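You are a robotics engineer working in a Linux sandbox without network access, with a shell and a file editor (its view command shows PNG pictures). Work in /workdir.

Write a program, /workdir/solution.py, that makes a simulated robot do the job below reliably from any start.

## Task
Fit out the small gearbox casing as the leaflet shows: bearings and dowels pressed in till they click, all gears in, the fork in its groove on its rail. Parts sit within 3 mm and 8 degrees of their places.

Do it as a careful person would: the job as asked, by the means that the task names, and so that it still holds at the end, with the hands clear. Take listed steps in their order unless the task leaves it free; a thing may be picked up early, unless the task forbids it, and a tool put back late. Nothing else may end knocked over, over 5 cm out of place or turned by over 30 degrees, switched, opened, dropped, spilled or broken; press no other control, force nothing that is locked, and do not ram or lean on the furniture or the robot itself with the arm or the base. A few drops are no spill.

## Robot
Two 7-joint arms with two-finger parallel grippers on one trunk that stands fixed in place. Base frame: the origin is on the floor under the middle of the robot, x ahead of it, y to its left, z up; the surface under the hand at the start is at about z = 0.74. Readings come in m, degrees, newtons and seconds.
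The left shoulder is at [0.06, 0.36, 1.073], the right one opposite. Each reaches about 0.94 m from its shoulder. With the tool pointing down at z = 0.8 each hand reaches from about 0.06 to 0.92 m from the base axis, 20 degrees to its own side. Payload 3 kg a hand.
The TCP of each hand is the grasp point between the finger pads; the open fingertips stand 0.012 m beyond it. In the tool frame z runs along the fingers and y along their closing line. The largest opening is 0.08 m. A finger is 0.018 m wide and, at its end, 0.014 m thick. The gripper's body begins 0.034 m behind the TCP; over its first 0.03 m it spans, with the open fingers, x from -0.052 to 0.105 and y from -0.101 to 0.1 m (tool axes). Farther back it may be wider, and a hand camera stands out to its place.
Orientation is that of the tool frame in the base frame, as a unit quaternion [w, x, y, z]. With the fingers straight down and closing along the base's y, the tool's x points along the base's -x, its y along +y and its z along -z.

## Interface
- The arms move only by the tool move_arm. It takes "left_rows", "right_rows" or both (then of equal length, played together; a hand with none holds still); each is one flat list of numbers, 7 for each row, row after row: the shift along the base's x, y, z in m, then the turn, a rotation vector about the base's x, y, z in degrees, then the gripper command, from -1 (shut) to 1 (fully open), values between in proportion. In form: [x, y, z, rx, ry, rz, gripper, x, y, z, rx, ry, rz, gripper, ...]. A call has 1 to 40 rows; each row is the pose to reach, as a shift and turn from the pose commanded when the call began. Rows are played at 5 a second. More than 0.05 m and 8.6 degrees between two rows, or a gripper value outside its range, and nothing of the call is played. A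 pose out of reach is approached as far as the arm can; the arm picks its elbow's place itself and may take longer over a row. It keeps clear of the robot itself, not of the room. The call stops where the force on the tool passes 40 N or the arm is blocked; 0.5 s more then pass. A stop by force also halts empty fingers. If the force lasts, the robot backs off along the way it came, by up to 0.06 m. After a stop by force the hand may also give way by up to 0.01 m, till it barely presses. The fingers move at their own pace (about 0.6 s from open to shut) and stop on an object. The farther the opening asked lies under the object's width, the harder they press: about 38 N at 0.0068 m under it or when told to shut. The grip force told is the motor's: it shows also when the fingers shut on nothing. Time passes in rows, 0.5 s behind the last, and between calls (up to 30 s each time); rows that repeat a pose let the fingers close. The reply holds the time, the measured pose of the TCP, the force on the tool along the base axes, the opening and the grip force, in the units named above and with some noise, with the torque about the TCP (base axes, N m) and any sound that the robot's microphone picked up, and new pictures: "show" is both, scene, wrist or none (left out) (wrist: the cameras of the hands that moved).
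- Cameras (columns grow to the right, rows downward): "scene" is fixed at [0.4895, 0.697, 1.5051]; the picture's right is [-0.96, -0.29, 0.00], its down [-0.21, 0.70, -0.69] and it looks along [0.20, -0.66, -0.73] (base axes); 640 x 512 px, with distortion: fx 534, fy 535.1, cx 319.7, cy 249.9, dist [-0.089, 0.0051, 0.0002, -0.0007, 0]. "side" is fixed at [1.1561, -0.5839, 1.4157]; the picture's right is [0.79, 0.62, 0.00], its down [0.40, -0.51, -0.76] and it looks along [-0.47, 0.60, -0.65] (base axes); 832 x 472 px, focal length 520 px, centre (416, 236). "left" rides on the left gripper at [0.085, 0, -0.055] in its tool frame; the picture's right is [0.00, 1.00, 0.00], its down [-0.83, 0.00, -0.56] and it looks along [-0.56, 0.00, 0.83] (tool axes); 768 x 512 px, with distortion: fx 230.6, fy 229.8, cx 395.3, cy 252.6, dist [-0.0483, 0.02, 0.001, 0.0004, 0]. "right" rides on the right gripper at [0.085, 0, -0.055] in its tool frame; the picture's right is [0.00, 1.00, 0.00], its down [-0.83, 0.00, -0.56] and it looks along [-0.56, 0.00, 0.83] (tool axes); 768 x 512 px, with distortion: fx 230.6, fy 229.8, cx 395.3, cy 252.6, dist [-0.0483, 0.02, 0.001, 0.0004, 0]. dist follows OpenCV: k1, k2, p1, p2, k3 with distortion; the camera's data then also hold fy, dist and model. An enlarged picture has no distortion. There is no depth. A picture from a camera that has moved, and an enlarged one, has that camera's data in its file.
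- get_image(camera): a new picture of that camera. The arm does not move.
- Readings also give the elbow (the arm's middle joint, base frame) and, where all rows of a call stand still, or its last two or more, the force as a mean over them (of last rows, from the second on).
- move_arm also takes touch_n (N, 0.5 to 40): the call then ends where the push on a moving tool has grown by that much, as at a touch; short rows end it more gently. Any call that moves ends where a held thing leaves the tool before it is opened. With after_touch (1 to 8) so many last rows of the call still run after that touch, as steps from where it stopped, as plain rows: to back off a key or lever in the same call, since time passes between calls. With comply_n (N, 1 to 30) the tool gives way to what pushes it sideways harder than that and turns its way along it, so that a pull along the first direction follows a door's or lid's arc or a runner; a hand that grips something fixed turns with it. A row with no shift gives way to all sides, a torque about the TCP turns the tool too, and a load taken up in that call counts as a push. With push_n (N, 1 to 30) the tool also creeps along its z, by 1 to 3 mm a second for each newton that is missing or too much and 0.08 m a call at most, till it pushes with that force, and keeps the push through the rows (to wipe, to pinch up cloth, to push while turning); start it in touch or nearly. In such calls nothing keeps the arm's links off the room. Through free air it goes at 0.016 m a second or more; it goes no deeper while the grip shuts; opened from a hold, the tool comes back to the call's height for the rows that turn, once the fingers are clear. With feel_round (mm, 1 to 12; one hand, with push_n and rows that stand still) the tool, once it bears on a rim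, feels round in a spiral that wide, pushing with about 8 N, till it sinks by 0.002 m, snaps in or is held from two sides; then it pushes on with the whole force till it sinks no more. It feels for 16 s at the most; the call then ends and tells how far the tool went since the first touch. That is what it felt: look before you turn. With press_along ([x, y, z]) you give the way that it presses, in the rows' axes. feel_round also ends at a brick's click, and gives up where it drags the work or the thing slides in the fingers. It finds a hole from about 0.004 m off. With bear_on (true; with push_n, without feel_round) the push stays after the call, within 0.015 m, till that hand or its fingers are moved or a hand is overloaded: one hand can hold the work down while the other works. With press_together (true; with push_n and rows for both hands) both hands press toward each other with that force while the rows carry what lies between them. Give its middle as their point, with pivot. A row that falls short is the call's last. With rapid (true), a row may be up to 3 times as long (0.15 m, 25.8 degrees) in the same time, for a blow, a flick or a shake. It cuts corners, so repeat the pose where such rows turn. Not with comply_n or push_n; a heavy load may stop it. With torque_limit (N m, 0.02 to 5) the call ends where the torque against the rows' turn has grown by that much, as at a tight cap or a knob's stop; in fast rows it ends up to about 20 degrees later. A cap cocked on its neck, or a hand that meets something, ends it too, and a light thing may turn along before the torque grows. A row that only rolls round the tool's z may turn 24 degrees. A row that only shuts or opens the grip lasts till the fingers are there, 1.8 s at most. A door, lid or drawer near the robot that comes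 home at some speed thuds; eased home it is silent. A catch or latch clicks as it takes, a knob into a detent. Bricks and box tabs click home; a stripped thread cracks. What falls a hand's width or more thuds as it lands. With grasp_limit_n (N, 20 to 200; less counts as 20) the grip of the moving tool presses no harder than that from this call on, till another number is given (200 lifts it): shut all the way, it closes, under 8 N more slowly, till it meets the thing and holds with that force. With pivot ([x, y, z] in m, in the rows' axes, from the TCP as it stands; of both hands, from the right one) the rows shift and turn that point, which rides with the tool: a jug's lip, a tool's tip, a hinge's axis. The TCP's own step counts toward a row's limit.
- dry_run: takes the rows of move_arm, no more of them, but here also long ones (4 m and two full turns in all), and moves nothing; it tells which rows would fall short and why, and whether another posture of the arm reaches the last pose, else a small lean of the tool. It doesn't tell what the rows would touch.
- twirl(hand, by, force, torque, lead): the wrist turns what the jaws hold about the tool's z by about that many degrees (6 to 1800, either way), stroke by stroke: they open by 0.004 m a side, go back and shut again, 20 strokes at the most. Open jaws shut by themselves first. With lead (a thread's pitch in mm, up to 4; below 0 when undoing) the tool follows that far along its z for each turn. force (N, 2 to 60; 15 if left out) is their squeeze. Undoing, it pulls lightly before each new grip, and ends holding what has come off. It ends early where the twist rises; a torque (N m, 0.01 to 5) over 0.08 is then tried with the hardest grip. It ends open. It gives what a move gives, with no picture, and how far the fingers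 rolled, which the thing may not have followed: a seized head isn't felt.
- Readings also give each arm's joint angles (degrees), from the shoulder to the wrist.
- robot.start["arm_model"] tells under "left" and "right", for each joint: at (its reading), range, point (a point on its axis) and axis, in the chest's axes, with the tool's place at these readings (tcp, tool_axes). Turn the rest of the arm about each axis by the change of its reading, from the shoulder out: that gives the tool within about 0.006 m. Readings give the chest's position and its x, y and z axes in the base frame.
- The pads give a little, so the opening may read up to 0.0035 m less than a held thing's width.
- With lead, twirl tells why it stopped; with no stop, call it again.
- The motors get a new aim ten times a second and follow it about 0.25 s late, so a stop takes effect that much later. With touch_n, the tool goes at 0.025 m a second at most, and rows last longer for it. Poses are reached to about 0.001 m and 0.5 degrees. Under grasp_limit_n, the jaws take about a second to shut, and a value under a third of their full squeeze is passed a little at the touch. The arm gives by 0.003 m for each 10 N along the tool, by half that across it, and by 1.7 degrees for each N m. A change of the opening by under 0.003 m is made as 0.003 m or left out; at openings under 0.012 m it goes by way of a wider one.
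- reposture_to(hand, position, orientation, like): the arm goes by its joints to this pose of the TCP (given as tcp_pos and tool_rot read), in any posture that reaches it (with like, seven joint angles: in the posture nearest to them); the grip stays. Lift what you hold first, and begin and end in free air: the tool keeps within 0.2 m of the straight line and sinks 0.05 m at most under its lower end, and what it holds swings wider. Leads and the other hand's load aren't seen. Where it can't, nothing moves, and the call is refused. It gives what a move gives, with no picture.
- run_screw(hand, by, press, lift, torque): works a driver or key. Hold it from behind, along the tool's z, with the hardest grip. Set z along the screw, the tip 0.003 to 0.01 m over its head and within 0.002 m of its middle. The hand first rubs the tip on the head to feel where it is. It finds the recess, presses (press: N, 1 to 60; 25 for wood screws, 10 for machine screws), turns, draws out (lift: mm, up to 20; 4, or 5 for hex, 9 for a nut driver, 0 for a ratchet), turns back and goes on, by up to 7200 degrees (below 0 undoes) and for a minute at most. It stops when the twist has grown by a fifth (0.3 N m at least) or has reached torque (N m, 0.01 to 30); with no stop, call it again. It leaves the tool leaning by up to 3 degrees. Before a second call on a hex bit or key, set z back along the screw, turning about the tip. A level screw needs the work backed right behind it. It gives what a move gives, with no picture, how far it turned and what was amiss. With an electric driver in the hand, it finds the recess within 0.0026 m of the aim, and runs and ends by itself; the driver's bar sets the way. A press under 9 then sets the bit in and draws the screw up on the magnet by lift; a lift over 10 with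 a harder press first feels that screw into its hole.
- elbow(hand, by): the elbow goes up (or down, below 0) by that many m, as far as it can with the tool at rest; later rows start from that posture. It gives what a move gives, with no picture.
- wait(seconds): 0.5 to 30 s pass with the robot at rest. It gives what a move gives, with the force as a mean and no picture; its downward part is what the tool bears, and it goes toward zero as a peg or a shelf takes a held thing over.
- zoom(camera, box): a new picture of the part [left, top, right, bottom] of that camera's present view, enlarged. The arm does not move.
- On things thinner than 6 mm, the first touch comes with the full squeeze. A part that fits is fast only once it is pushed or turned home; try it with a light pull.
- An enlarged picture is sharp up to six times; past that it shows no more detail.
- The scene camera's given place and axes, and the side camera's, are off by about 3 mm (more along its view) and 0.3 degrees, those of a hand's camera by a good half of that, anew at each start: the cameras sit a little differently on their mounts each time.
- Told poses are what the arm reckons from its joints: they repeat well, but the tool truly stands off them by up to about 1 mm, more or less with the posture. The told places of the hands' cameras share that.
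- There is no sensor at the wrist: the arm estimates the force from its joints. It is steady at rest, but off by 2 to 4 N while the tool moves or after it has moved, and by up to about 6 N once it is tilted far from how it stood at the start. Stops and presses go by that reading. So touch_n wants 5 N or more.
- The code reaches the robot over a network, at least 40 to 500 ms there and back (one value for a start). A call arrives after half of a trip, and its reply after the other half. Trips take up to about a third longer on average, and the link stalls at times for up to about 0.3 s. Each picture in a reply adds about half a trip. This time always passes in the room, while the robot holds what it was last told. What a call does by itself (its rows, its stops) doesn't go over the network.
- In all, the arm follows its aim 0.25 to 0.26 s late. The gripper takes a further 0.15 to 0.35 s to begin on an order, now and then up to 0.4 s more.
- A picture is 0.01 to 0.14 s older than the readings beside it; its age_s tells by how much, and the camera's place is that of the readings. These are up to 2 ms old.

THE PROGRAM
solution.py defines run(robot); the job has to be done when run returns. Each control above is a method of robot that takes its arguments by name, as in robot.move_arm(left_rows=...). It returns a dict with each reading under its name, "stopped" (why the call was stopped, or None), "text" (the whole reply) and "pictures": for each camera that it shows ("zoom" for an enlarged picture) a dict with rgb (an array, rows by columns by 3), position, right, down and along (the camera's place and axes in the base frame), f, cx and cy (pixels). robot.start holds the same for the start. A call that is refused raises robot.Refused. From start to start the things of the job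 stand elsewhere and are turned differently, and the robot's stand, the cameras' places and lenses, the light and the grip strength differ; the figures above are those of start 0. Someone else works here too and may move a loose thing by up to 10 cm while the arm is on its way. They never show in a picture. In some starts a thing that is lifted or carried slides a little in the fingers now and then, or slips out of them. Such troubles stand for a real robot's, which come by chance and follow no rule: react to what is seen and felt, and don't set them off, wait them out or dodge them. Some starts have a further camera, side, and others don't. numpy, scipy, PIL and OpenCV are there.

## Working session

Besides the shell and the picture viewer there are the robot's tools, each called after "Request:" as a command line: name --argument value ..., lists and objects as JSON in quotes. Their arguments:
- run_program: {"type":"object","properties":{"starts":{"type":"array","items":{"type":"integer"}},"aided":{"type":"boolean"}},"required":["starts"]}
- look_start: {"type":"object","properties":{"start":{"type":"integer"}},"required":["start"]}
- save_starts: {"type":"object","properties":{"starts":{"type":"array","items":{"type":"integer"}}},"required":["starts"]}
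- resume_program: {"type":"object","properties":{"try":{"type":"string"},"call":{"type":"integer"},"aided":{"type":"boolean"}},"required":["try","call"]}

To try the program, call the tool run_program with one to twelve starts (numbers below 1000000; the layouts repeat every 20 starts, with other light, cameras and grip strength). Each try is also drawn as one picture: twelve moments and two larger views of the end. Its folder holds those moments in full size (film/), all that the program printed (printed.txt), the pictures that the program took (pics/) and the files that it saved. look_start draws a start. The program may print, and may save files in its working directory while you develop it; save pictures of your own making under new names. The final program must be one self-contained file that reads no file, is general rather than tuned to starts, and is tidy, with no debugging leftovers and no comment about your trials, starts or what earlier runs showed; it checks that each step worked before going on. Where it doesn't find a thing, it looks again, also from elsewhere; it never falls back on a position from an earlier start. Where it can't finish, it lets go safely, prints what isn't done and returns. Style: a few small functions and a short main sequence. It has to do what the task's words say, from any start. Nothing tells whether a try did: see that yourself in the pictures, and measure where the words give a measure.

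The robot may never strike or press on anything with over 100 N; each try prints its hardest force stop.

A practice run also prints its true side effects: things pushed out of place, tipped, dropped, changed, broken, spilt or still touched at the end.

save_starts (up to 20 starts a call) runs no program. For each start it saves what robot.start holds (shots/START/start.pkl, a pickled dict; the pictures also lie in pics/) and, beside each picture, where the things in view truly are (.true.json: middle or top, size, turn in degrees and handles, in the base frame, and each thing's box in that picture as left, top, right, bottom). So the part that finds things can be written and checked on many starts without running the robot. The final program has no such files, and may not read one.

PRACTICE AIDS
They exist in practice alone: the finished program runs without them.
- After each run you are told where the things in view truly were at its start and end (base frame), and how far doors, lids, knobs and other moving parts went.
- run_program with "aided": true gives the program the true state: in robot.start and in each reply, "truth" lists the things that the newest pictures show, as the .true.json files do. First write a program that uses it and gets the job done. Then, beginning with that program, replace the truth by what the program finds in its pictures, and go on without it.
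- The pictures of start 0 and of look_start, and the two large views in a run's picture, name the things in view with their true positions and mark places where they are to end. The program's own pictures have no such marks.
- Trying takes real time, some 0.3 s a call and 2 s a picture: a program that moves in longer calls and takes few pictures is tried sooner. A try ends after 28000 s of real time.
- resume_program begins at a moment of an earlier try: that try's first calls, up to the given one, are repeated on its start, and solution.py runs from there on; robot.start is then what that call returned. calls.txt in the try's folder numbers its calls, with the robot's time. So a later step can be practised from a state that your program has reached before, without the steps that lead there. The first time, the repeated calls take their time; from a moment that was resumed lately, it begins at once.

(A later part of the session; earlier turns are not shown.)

Request:
run_program --starts '[141,151,140,144,145,148,149,152,154,156,157,155]' --aided true

```text
start 141: the program ran to its end; ended at 652 s after 379 calls; force stops 0; side effects: none; picture: runs/027_start141/film.png
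truly, at the start (base frame, m): ring magnet middle [0.442, -0.107, 0.757], turned 155.0 degrees; final drive wheel middle [0.518, 0.425, 0.772], turned 104.0 degrees; two-gear layshaft middle [0.433, 0.143, 0.789], turned -58.0 degrees; reverse gear middle [0.645, -0.129, 0.758], turned 71.0 degrees; grooved drive shaft middle [0.613, 0.389, 0.79], turned -135.0 degrees; bronze selector fork middle [0.576, -0.194, 0.763], turned -115.0 degrees; selector rail middle [0.48, 0.215, 0.797], turned -90.0 degrees; red-sealed bearing middle [0.56, -0.12, 0.758], turned -90.0 degrees; small sealed bearing middle [0.457, 0.053, 0.757], turned 140.0 degrees; small sealed bearing middle [0.455, -0.156, 0.757], turned 74.0 degrees; locating dowel middle [0.524, -0.188, 0.757], turned 60.0 degrees; locating dowel middle [0.601, -0.29, 0.745], turned 61.0 degrees; casing parts board middle [0.54, 0.05, 0.756], turned -90.0 degrees; small gearbox casing middle [0.573, 0.051, 0.785], turned -90.0 degrees
truly, at the end (base frame, m): ring magnet middle [0.532, 0.033, 0.773], turned 156.0 degrees; final drive wheel middle [0.575, 0.107, 0.797], turned 101.0 degrees; two-gear layshaft middle [0.575, 0.055, 0.799], turned -58.0 degrees; reverse gear middle [0.609, 0.009, 0.807], turned -3.0 degrees; grooved drive shaft middle [0.575, 0.009, 0.812], turned -134.0 degrees; bronze selector fork middle [0.575, -0.013, 0.826], turned -90.0 degrees; selector rail middle [0.576, -0.033, 0.817], turned -135.0 degrees; red-sealed bearing middle [0.575, 0.107, 0.774], turned 30.0 degrees; small sealed bearing middle [0.575, 0.055, 0.775], turned 109.0 degrees; small sealed bearing middle [0.575, 0.009, 0.775], turned 74.0 degrees; locating dowel middle [0.637, 0.141, 0.797], turned -48.0 degrees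; locating dowel middle [0.519, -0.048, 0.797], turned 82.0 degrees
All parts are fitted.
fitted 12 clock 652.4 cpu 72 calls 375

start 151: the program ran to its end; ended at 766 s after 368 calls; force stops 0; side effects: none; picture: runs/027_start151/film.png
truly, at the start (base frame, m): ring magnet middle [0.542, 0.057, 0.757], turned 115.0 degrees; final drive wheel middle [0.519, 0.45, 0.773], turned -151.0 degrees; two-gear layshaft middle [0.69, 0.275, 0.791], turned -90.0 degrees; reverse gear middle [0.53, 0.172, 0.758], turned -26.0 degrees; grooved drive shaft middle [0.672, 0.446, 0.79], turned -12.0 degrees; bronze selector fork middle [0.68, -0.198, 0.763], turned -2.0 degrees; selector rail middle [0.58, 0.265, 0.797], turned -90.0 degrees; red-sealed bearing middle [0.665, -0.108, 0.758], turned 47.0 degrees; small sealed bearing middle [0.547, -0.071, 0.757], turned -150.0 degrees; small sealed bearing middle [0.734, -0.069, 0.757], turned 139.0 degrees; locating dowel middle [0.577, -0.133, 0.757], turned 37.0 degrees; locating dowel middle [0.723, -0.248, 0.745], turned -5.0 degrees; casing parts board middle [0.64, 0.1, 0.756], turned -90.0 degrees; small gearbox casing middle [0.673, 0.101, 0.785], turned -90.0 degrees
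truly, at the end (base frame, m): ring magnet middle [0.632, 0.083, 0.773], turned 114.0 degrees; final drive wheel middle [0.674, 0.157, 0.797], turned -163.0 degrees; two-gear layshaft middle [0.674, 0.105, 0.799], turned -90.0 degrees; reverse gear middle [0.709, 0.06, 0.807], turned -101.0 degrees; grooved drive shaft middle [0.675, 0.059, 0.812], turned -11.0 degrees; bronze selector fork middle [0.675, 0.037, 0.826], turned -89.0 degrees; selector rail middle [0.675, 0.018, 0.817], turned -135.0 degrees; red-sealed bearing middle [0.674, 0.157, 0.774], turned 122.0 degrees; small sealed bearing middle [0.675, 0.105, 0.775], turned 150.0 degrees; small sealed bearing middle [0.675, 0.059, 0.775], turned 95.0 degrees; locating dowel middle [0.619, 0.001, 0.797], turned 121.0 degrees; locating dowel middle [0.736, 0.192, 0.797], turned -157.0 degrees
All parts are fitted.
fitted 12 clock 765.6 cpu 64 calls 366

start 140: the program ran to its end; ended at 559 s after 346 calls; force stops 1, the hardest at 40 N; side effects: none; picture: runs/027_start140/film.png
truly, at the start (base frame, m): ring magnet middle [0.613, -0.002, 0.757], turned -132.0 degrees; final drive wheel middle [0.685, 0.373, 0.772], turned 78.0 degrees; two-gear layshaft middle [0.74, 0.175, 0.791], turned -90.0 degrees; reverse gear middle [0.775, -0.17, 0.758], turned -90.0 degrees; grooved drive shaft middle [0.75, 0.265, 0.804], turned -90.0 degrees; bronze selector fork middle [0.717, -0.356, 0.751], turned 147.0 degrees; selector rail middle [0.63, 0.165, 0.797], turned -90.0 degrees; red-sealed bearing middle [0.599, -0.138, 0.758], turned -170.0 degrees; small sealed bearing middle [0.597, -0.081, 0.757], turned 162.0 degrees; small sealed bearing middle [0.655, -0.19, 0.757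], turned -90.0 degrees; locating dowel middle [0.777, -0.376, 0.745], turned -57.0 degrees; locating dowel middle [0.63, -0.348, 0.745], turned -17.0 degrees; casing parts board middle [0.69, 0.0, 0.756], turned -90.0 degrees; small gearbox casing middle [0.723, 0.001, 0.785], turned -90.0 degrees
truly, at the end (base frame, m): ring magnet middle [0.682, -0.017, 0.773], turned -135.0 degrees; final drive wheel middle [0.725, 0.058, 0.797], turned 63.0 degrees; two-gear layshaft middle [0.725, 0.005, 0.799], turned -90.0 degrees; reverse gear middle [0.759, -0.041, 0.807], turned 15.0 degrees; grooved drive shaft middle [0.725, -0.041, 0.812], turned -90.0 degrees; bronze selector fork middle [0.725, -0.063, 0.826], turned -90.0 degrees; selector rail middle [0.725, -0.083, 0.817], turned -44.0 degrees; red-sealed bearing middle [0.725, 0.057, 0.774], turned 60.0 degrees; small sealed bearing middle [0.725, 0.005, 0.775], turned 102.0 degrees; small sealed bearing middle [0.725, -0.041, 0.775], turned -135.0 degrees; locating dowel middle [0.788, 0.091, 0.797], turned -171.0 degrees; locating dowel middle [0.669, -0.099, 0.797], turned -162.0 degrees
red bearing: the red bearing is no longer where it was seen
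All parts are fitted.
fitted 12 clock 558.8 cpu 68 calls 344

start 144: the program ran to its end; ended at 704 s after 360 calls; force stops 0; side effects: none; picture: runs/027_start144/film.png
truly, at the start (base frame, m): ring magnet middle [0.46, 0.073, 0.757], turned -150.0 degrees; final drive wheel middle [0.486, 0.339, 0.789], turned -133.0 degrees; two-gear layshaft middle [0.59, 0.195, 0.791], turned -90.0 degrees; reverse gear middle [0.625, -0.15, 0.758], turned -90.0 degrees; grooved drive shaft middle [0.585, 0.537, 0.757], turned 5.0 degrees; bronze selector fork middle [0.56, -0.353, 0.751], turned 16.0 degrees; selector rail middle [0.48, 0.185, 0.797], turned -90.0 degrees; red-sealed bearing middle [0.445, -0.005, 0.758], turned -101.0 degrees; small sealed bearing middle [0.441, -0.117, 0.757], turned 107.0 degrees; small sealed bearing middle [0.496, -0.134, 0.757], turned 14.0 degrees; locating dowel middle [0.498, -0.402, 0.745], turned -72.0 degrees; locating dowel middle [0.582, -0.271, 0.757], turned 12.0 degrees; casing parts board middle [0.54, 0.02, 0.756], turned -90.0 degrees; small gearbox casing middle [0.573, 0.021, 0.785], turned -90.0 degrees; gearbox leaflet middle [0.832, -0.094, 0.873], turned -96.0 degrees
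truly, at the end (base frame, m): ring magnet middle [0.533, 0.003, 0.773], turned -120.0 degrees; final drive wheel middle [0.575, 0.077, 0.797], turned -125.0 degrees; two-gear layshaft middle [0.575, 0.025, 0.799], turned -90.0 degrees; reverse gear middle [0.609, -0.021, 0.807], turned 15.0 degrees; grooved drive shaft middle [0.575, -0.021, 0.812], turned -14.0 degrees; bronze selector fork middle [0.575, -0.043, 0.826], turned -89.0 degrees; selector rail middle [0.575, -0.062, 0.817], turned -135.0 degrees; red-sealed bearing middle [0.575, 0.077, 0.774], turned 152.0 degrees; small sealed bearing middle [0.575, 0.025, 0.775], turned 47.0 degrees; small sealed bearing middle [0.575, -0.021, 0.775], turned 44.0 degrees; locating dowel middle [0.519, -0.079, 0.797], turned -176.0 degrees; locating dowel middle [0.637, 0.111, 0.797], turned 81.0 degrees
third bearing: the hand was stopped on its way
All parts are fitted.
fitted 12 clock 704.0 cpu 84 calls 357

start 145: the program ran to its end; ended at 839 s after 442 calls; force stops 0; side effects: none; picture: runs/027_start145/film.png
truly, at the start (base frame, m): ring magnet middle [0.515, -0.036, 0.757], turned -73.0 degrees; final drive wheel middle [0.535, 0.305, 0.789], turned -90.0 degrees; two-gear layshaft middle [0.7, 0.226, 0.79], turned 28.0 degrees; reverse gear middle [0.505, 0.032, 0.758], turned -23.0 degrees; grooved drive shaft middle [0.552, 0.399, 0.79], turned 93.0 degrees; bronze selector fork middle [0.605, -0.286, 0.754], turned -146.0 degrees; selector rail middle [0.53, 0.215, 0.797], turned -90.0 degrees; red-sealed bearing middle [0.493, 0.12, 0.758], turned 55.0 degrees; small sealed bearing middle [0.488, -0.141, 0.757], turned -113.0 degrees; small sealed bearing middle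 [0.588, -0.15, 0.757], turned -13.0 degrees; locating dowel middle [0.547, -0.187, 0.757], turned 90.0 degrees; locating dowel middle [0.609, -0.227, 0.757], turned -14.0 degrees; casing parts board middle [0.59, 0.05, 0.756], turned -90.0 degrees; small gearbox casing middle [0.623, 0.051, 0.785], turned -90.0 degrees
truly, at the end (base frame, m): ring magnet middle [0.583, 0.033, 0.773], turned -72.0 degrees; final drive wheel middle [0.626, 0.107, 0.797], turned -89.0 degrees; two-gear layshaft middle [0.626, 0.055, 0.799], turned -42.0 degrees; reverse gear middle [0.659, 0.009, 0.807], turned 82.0 degrees; grooved drive shaft middle [0.625, 0.01, 0.812], turned 93.0 degrees; bronze selector fork middle [0.626, -0.012, 0.826], turned -90.0 degrees; selector rail middle [0.625, -0.032, 0.817], turned -45.0 degrees; red-sealed bearing middle [0.625, 0.107, 0.774], turned -50.0 degrees; small sealed bearing middle [0.625, 0.055, 0.775], turned -173.0 degrees; small sealed bearing middle [0.625, 0.009, 0.775], turned -60.0 degrees; locating dowel middle [0.57, -0.049, 0.797], turned -89.0 degrees; locating dowel middle [0.687, 0.141, 0.797], turned -42.0 degrees
layshaft: the layshaft is no longer where it was seen
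layshaft: the hand was stopped on its way
layshaft: the layshaft is no longer where it was seen
All parts are fitted.
fitted 12 clock 839.0 cpu 198 calls 438

start 148: the program ran to its end; ended at 677 s after 365 calls; force stops 0; side effects: none; picture: runs/027_start148/film.png
truly, at the start (base frame, m): ring magnet middle [0.488, -0.177, 0.757], turned 125.0 degrees; final drive wheel middle [0.476, 0.266, 0.787], turned -91.0 degrees; two-gear layshaft middle [0.698, 0.179, 0.791], turned 179.0 degrees; reverse gear middle [0.675, -0.17, 0.758], turned -90.0 degrees; grooved drive shaft middle [0.65, 0.265, 0.804], turned -90.0 degrees; bronze selector fork middle [0.653, -0.348, 0.751], turned -3.0 degrees; selector rail middle [0.53, 0.165, 0.797], turned -90.0 degrees; red-sealed bearing middle [0.61, -0.17, 0.758], turned -90.0 degrees; small sealed bearing middle [0.495, 0.06, 0.757], turned -65.0 degrees; small sealed bearing middle [0.555, -0.19, 0.757], turned -90.0 degrees; locating dowel middle [0.558, -0.229, 0.757], turned -36.0 degrees; locating dowel middle [0.596, -0.285, 0.757], turned 151.0 degrees; casing parts board middle [0.59, 0.0, 0.756], turned -90.0 degrees; small gearbox casing middle [0.623, 0.001, 0.785], turned -90.0 degrees
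truly, at the end (base frame, m): ring magnet middle [0.582, -0.017, 0.773], turned 125.0 degrees; final drive wheel middle [0.626, 0.057, 0.797], turned -91.0 degrees; two-gear layshaft middle [0.626, 0.005, 0.799], turned 178.0 degrees; reverse gear middle [0.659, -0.041, 0.807], turned 15.0 degrees; grooved drive shaft middle [0.626, -0.041, 0.812], turned -91.0 degrees; bronze selector fork middle [0.626, -0.063, 0.826], turned -89.0 degrees; selector rail middle [0.626, -0.083, 0.817], turned -135.0 degrees; red-sealed bearing middle [0.626, 0.057, 0.774], turned -45.0 degrees; small sealed bearing middle [0.626, 0.005, 0.775], turned -125.0 degrees; small sealed bearing middle [0.626, -0.041, 0.775], turned -91.0 degrees; locating dowel middle [0.688, 0.091, 0.797], turned -41.0 degrees; locating dowel middle [0.57, -0.099, 0.797], turned 18.0 degrees
All parts are fitted.
fitted 12 clock 677.0 cpu 98 calls 363

start 149: the program ran to its end; ended at 1193 s after 533 calls; force stops 0; side effects: none; picture: runs/027_start149/film.png
truly, at the start (base frame, m): ring magnet middle [0.415, 0.006, 0.757], turned 88.0 degrees; final drive wheel middle [0.378, 0.405, 0.788], turned -30.0 degrees; two-gear layshaft middle [0.385, 0.145, 0.789], turned 103.0 degrees; reverse gear middle [0.593, -0.108, 0.758], turned -96.0 degrees; grooved drive shaft middle [0.519, 0.448, 0.79], turned -155.0 degrees; bronze selector fork middle [0.548, -0.236, 0.754], turned -103.0 degrees; selector rail middle [0.43, 0.265, 0.797], turned -90.0 degrees; red-sealed bearing middle [0.51, -0.07, 0.758], turned -90.0 degrees; small sealed bearing middle [0.408, -0.098, 0.757], turned 77.0 degrees; small sealed bearing middle [0.455, -0.09, 0.757], turned -90.0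 degrees; locating dowel middle [0.599, -0.17, 0.757], turned 162.0 degrees; locating dowel middle [0.456, -0.199, 0.757], turned 73.0 degrees; gearbox leaflet middle [0.804, 0.03, 0.873], turned -89.0 degrees; small gearbox casing middle [0.523, 0.101, 0.785], turned -90.0 degrees; casing parts board middle [0.49, 0.1, 0.756], turned -90.0 degrees
truly, at the end (base frame, m): ring magnet middle [0.482, 0.083, 0.773], turned 88.0 degrees; final drive wheel middle [0.525, 0.157, 0.797], turned -30.0 degrees; two-gear layshaft middle [0.525, 0.105, 0.799], turned -46.0 degrees; reverse gear middle [0.559, 0.059, 0.807], turned 9.0 degrees; grooved drive shaft middle [0.525, 0.059, 0.812], turned 108.0 degrees; bronze selector fork middle [0.525, 0.036, 0.826], turned -91.0 degrees; selector rail middle [0.525, 0.017, 0.817], turned -75.0 degrees; red-sealed bearing middle [0.525, 0.157, 0.774], turned 136.0 degrees; small sealed bearing middle [0.525, 0.105, 0.775], turned 17.0 degrees; small sealed bearing middle [0.525, 0.059, 0.775], turned -135.0 degrees; locating dowel middle [0.588, 0.191, 0.797], turned 162.0 degrees; locating dowel middle [0.469, 0.001, 0.797], turned 5.0 degrees; casing parts board middle [0.49, 0.1, 0.756], turned -90.0 degrees
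layshaft: the layshaft is no longer where it was seen
layshaft: the fingers missed the layshaft
drive shaft: the hand was stopped on its way
All parts are fitted.
fitted 12 clock 1193.3 cpu 315 calls 527

start 152: the program ran to its end; ended at 605 s after 362 calls; force stops 0; side effects: none; picture: runs/027_start152/film.png
truly, at the start (base frame, m): ring magnet middle [0.511, 0.148, 0.757], turned 43.0 degrees; final drive wheel middle [0.565, 0.42, 0.789], turned 93.0 degrees; two-gear layshaft middle [0.64, 0.275, 0.791], turned -90.0 degrees; reverse gear middle [0.694, -0.079, 0.758], turned -157.0 degrees; grooved drive shaft middle [0.471, 0.35, 0.802], turned 81.0 degrees; bronze selector fork middle [0.68, -0.155, 0.765], turned -90.0 degrees; selector rail middle [0.53, 0.265, 0.797], turned -90.0 degrees; red-sealed bearing middle [0.628, -0.08, 0.758], turned 15.0 degrees; small sealed bearing middle [0.5, -0.09, 0.757], turned -90.0 degrees; small sealed bearing middle [0.555, -0.09, 0.757], turned -90.0 degrees; locating dowel middle [0.662, -0.284, 0.745], turned 177.0 degrees; locating dowel middle [0.632, -0.184, 0.757], turned -44.0 degrees; casing parts board middle [0.59, 0.1, 0.756], turned -90.0 degrees; gearbox leaflet middle [0.895, 0.015, 0.873], turned -98.0 degrees; small gearbox casing middle [0.623, 0.101, 0.785], turned -90.0 degrees
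truly, at the end (base frame, m): ring magnet middle [0.583, 0.083, 0.773], turned 43.0 degrees; final drive wheel middle [0.625, 0.157, 0.797], turned 40.0 degrees; two-gear layshaft middle [0.625, 0.105, 0.799], turned -90.0 degrees; reverse gear middle [0.66, 0.059, 0.807], turned -82.0 degrees; grooved drive shaft middle [0.626, 0.059, 0.812], turned 80.0 degrees; bronze selector fork middle [0.625, 0.037, 0.826], turned -90.0 degrees; selector rail middle [0.625, 0.017, 0.817], turned -135.0 degrees; red-sealed bearing middle [0.625, 0.157, 0.774], turned -60.0 degrees; small sealed bearing middle [0.625, 0.105, 0.775], turned -30.0 degrees; small sealed bearing middle [0.625, 0.059, 0.775], turned -120.0 degrees; locating dowel middle [0.687, 0.191, 0.797], turned -115.0 degrees; locating dowel middle [0.57, 0.001, 0.797], turned 83.0 degrees
All parts are fitted.
fitted 12 clock 605.4 cpu 75 calls 359

start 154: the program ran to its end; ended at 611 s after 372 calls; force stops 0; side effects: none; picture: runs/027_start154/film.png
truly, at the start (base frame, m): ring magnet middle [0.502, -0.011, 0.757], turned 127.0 degrees; final drive wheel middle [0.558, 0.306, 0.775], turned 27.0 degrees; two-gear layshaft middle [0.64, 0.125, 0.791], turned -90.0 degrees; reverse gear middle [0.696, -0.21, 0.758], turned 115.0 degrees; grooved drive shaft middle [0.721, 0.462, 0.757], turned 120.0 degrees; bronze selector fork middle [0.548, -0.407, 0.751], turned 50.0 degrees; selector rail middle [0.53, 0.115, 0.797], turned -90.0 degrees; red-sealed bearing middle [0.61, -0.22, 0.758], turned -90.0 degrees; small sealed bearing middle [0.5, -0.24, 0.757], turned -90.0 degrees; small sealed bearing middle [0.554, -0.215, 0.757], turned 105.0 degrees; locating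 dowel middle [0.702, -0.431, 0.745], turned -74.0 degrees; locating dowel middle [0.625, -0.341, 0.757], turned 145.0 degrees; small gearbox casing middle [0.623, -0.049, 0.785], turned -90.0 degrees; casing parts board middle [0.59, -0.05, 0.756], turned -90.0 degrees
truly, at the end (base frame, m): ring magnet middle [0.582, -0.067, 0.773], turned 127.0 degrees; final drive wheel middle [0.625, 0.008, 0.797], turned 26.0 degrees; two-gear layshaft middle [0.625, -0.045, 0.799], turned -90.0 degrees; reverse gear middle [0.659, -0.091, 0.807], turned -140.0 degrees; grooved drive shaft middle [0.625, -0.091, 0.812], turned 132.0 degrees; bronze selector fork middle [0.625, -0.112, 0.826], turned -90.0 degrees; selector rail middle [0.626, -0.132, 0.817], turned -135.0 degrees; red-sealed bearing middle [0.625, 0.007, 0.774], turned -45.0 degrees; small sealed bearing middle [0.625, -0.045, 0.775], turned -30.0 degrees; small sealed bearing middle [0.625, -0.091, 0.775], turned 150.0 degrees; locating dowel middle [0.569, -0.148, 0.797], turned -112.0 degrees; locating dowel middle [0.687, 0.041, 0.797], turned 20.0 degrees
near dowel: the hand was stopped on its way
near dowel: the dowel is no longer where it was seen
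near dowel: the dowel has turned too far in the fingers
All parts are fitted.
fitted 12 clock 610.9 cpu 70 calls 369

start 156: the program ran to its end; ended at 715 s after 360 calls; force stops 0; side effects: none; picture: runs/027_start156/film.png
truly, at the start (base frame, m): ring magnet middle [0.507, 0.039, 0.757], turned -138.0 degrees; final drive wheel middle [0.535, 0.205, 0.789], turned -90.0 degrees; two-gear layshaft middle [0.697, 0.133, 0.791], turned 45.0 degrees; reverse gear middle [0.675, -0.22, 0.758], turned -90.0 degrees; grooved drive shaft middle [0.602, 0.31, 0.79], turned -72.0 degrees; bronze selector fork middle [0.572, -0.389, 0.754], turned -140.0 degrees; selector rail middle [0.53, 0.115, 0.797], turned -90.0 degrees; red-sealed bearing middle [0.492, -0.084, 0.758], turned -81.0 degrees; small sealed bearing middle [0.5, -0.24, 0.757], turned -90.0 degrees; small sealed bearing middle [0.583, -0.258, 0.757], turned -146.0 degrees; locating dowel middle [0.509, -0.275, 0.757], turned 167.0 degrees; locating dowel middle [0.59, -0.308, 0.757], turned -94.0 degrees; casing parts board middle [0.59, -0.05, 0.756], turned -90.0 degrees; small gearbox casing middle [0.623, -0.049, 0.785], turned -90.0 degrees
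truly, at the end (base frame, m): ring magnet middle [0.583, -0.067, 0.773], turned -153.0 degrees; final drive wheel middle [0.625, 0.008, 0.797], turned -89.0 degrees; two-gear layshaft middle [0.625, -0.045, 0.799], turned 46.0 degrees; reverse gear middle [0.66, -0.09, 0.807], turned 15.0 degrees; grooved drive shaft middle [0.626, -0.091, 0.812], turned -73.0 degrees; bronze selector fork middle [0.626, -0.113, 0.826], turned -91.0 degrees; selector rail middle [0.625, -0.132, 0.817], turned -44.0 degrees; red-sealed bearing middle [0.625, 0.007, 0.774], turned 179.0 degrees; small sealed bearing middle [0.625, -0.045, 0.775], turned -119.0 degrees; small sealed bearing middle [0.625, -0.091, 0.775], turned -117.0 degrees; locating dowel middle [0.688, 0.041, 0.797], turned 28.0 degrees; locating dowel middle [0.57, -0.149, 0.797], turned 6.0 degrees
All parts are fitted.
fitted 12 clock 714.5 cpu 98 calls 358

start 157: the program ran to its end; ended at 636 s after 384 calls; force stops 0; side effects: none; picture: runs/027_start157/film.png
truly, at the start (base frame, m): ring magnet middle [0.6, -0.075, 0.757], turned -90.0 degrees; final drive wheel middle [0.706, 0.361, 0.775], turned 121.0 degrees; two-gear layshaft middle [0.74, 0.175, 0.791], turned -90.0 degrees; reverse gear middle [0.779, -0.191, 0.758], turned -54.0 degrees; grooved drive shaft middle [0.75, 0.265, 0.804], turned -90.0 degrees; bronze selector fork middle [0.727, -0.334, 0.754], turned 176.0 degrees; selector rail middle [0.63, 0.165, 0.797], turned -90.0 degrees; red-sealed bearing middle [0.71, -0.17, 0.758], turned -90.0 degrees; small sealed bearing middle [0.602, -0.155, 0.757], turned 124.0 degrees; small sealed bearing middle [0.588, -0.004, 0.757], turned 105.0 degrees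; locating dowel middle [0.8, -0.236, 0.757], turned -80.0 degrees; locating dowel middle [0.655, -0.27, 0.763], turned -90.0 degrees; casing parts board middle [0.69, 0.0, 0.756], turned -90.0 degrees; small gearbox casing middle [0.723, 0.001, 0.785], turned -90.0 degrees
truly, at the end (base frame, m): ring magnet middle [0.683, -0.017, 0.773], turned -90.0 degrees; final drive wheel middle [0.726, 0.058, 0.797], turned 121.0 degrees; two-gear layshaft middle [0.725, 0.005, 0.799], turned -90.0 degrees; reverse gear middle [0.759, -0.04, 0.807], turned 59.0 degrees; grooved drive shaft middle [0.725, -0.041, 0.812], turned -90.0 degrees; bronze selector fork middle [0.725, -0.063, 0.826], turned -90.0 degrees; selector rail middle [0.726, -0.082, 0.817], turned -135.0 degrees; red-sealed bearing middle [0.725, 0.057, 0.774], turned -45.0 degrees; small sealed bearing middle [0.725, -0.041, 0.775], turned 167.0 degrees; small sealed bearing middle [0.725, 0.005, 0.775], turned 45.0 degrees; locating dowel middle [0.67, -0.099, 0.797], turned -171.0 degrees; locating dowel middle [0.788, 0.092, 0.797], turned -82.0 degrees
far dowel: the dowel has turned too far in the fingers
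far dowel: the dowel has turned too far in the fingers
far dowel: the dowel has turned too far in the fingers
All parts are fitted.
fitted 12 clock 635.9 cpu 70 calls 382

start 155: the program ran to its end; ended at 763 s after 408 calls; force stops 0; side effects: none; picture: runs/027_start155/film.png
truly, at the start (base frame, m): ring magnet middle [0.531, -0.087, 0.757], turned -136.0 degrees; final drive wheel middle [0.529, 0.311, 0.772], turned -16.0 degrees; two-gear layshaft middle [0.69, 0.125, 0.791], turned -90.0 degrees; reverse gear middle [0.725, -0.22, 0.758], turned -90.0 degrees; grooved drive shaft middle [0.732, 0.491, 0.757], turned -34.0 degrees; bronze selector fork middle [0.711, -0.38, 0.758], turned 144.0 degrees; selector rail middle [0.58, 0.115, 0.797], turned -90.0 degrees; red-sealed bearing middle [0.66, -0.22, 0.758], turned -90.0 degrees; small sealed bearing middle [0.536, -0.172, 0.757], turned -54.0 degrees; small sealed bearing middle [0.533, 0.007, 0.757], turned 67.0 degrees; locating dowel middle [0.558, -0.281, 0.757], turned -130.0 degrees; locating dowel middle [0.591, -0.369, 0.757], turned 50.0 degrees; casing parts board middle [0.64, -0.05, 0.756], turned -90.0 degrees; small gearbox casing middle [0.673, -0.049, 0.785], turned -90.0 degrees
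truly, at the end (base frame, m): ring magnet middle [0.633, -0.067, 0.773], turned -136.0 degrees; final drive wheel middle [0.675, 0.008, 0.797], turned -27.0 degrees; two-gear layshaft middle [0.675, -0.045, 0.799], turned -90.0 degrees; reverse gear middle [0.709, -0.09, 0.807], turned 15.0 degrees; grooved drive shaft middle [0.675, -0.09, 0.812], turned -107.0 degrees; bronze selector fork middle [0.675, -0.113, 0.826], turned -90.0 degrees; selector rail middle [0.675, -0.132, 0.817], turned -27.0 degrees; red-sealed bearing middle [0.675, 0.007, 0.774], turned -60.0 degrees; small sealed bearing middle [0.675, -0.091, 0.775], turned -9.0 degrees; small sealed bearing middle [0.675, -0.045, 0.775], turned 129.0 degrees; locating dowel middle [0.62, -0.149, 0.797], turned -70.0 degrees; locating dowel middle [0.737, 0.041, 0.797], turned -169.0 degrees
red bearing: the hand was stopped on its way
reverse gear: the hand was stopped on its way
near dowel: the hand was stopped on its way
All parts are fitted.
fitted 12 clock 762.8 cpu 76 calls 404
```

```bash
cd /workdir; ls; wc -l src/*; cat build.py
```

```text
__pycache__
am.py
ba.py
ba2.py
build.py
ccal.py
dev.py
drops.py
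ds.py
dv.py
e1.py
e2.py
e3.py
e4.py
e5.py
e6.py
ed.py
edge.py
fcal.py
fdiag.py
feval.pkl
feval.py
fix.pkl
fset.py
hev.py
ikfit.py
ins.py
ins2.py
ins3.py
lg.py
lib0.py
m1.png
m2.png
mont.py
mount19.npy
mount19b.npy
o1.txt
p1.txt
p2.txt
pcal.py
pics
runs
shots
show.sh
sol_014.py
solution.py
src
src_v1
src_v2
src_v3
src_v4
src_v5
src_v6
start0
t1.py
t10.py
t2.py
t3.py
t4.py
t5.py
t6.py
t7.pkl
t7.py
t8.py
t9.py
tab.py
tarm.py
tdet.py
tlay.py
tomo.py
tplan.py
x1.py
x2.py
x3.py
x4.py
  280 src/a_vision.py
  214 src/b_models.py
  190 src/c_detect.py
  226 src/d_arm.py
  165 src/e_plan.py
  258 src/f_bench.py
  419 src/g_work.py
   36 src/h_main.py
   70 src/z_debug.py
 1858 total
import glob,sys
final='final' in sys.argv
txt=''.join(open(f).read() for f in sorted(glob.glob('/workdir/src/[a-h]_*.py')))
if final: txt=''.join(l for l in txt.splitlines(True) if not l.rstrip().endswith('#D'))
else:
    txt+=open('/workdir/src/z_debug.py').read()
    for a in sys.argv[1:]: txt+='\n'+open(a).read()
open('/workdir/solution.py','w').write(txt); compile(txt,'solution.py','exec'); print(txt.count('\n'),'lines')
```

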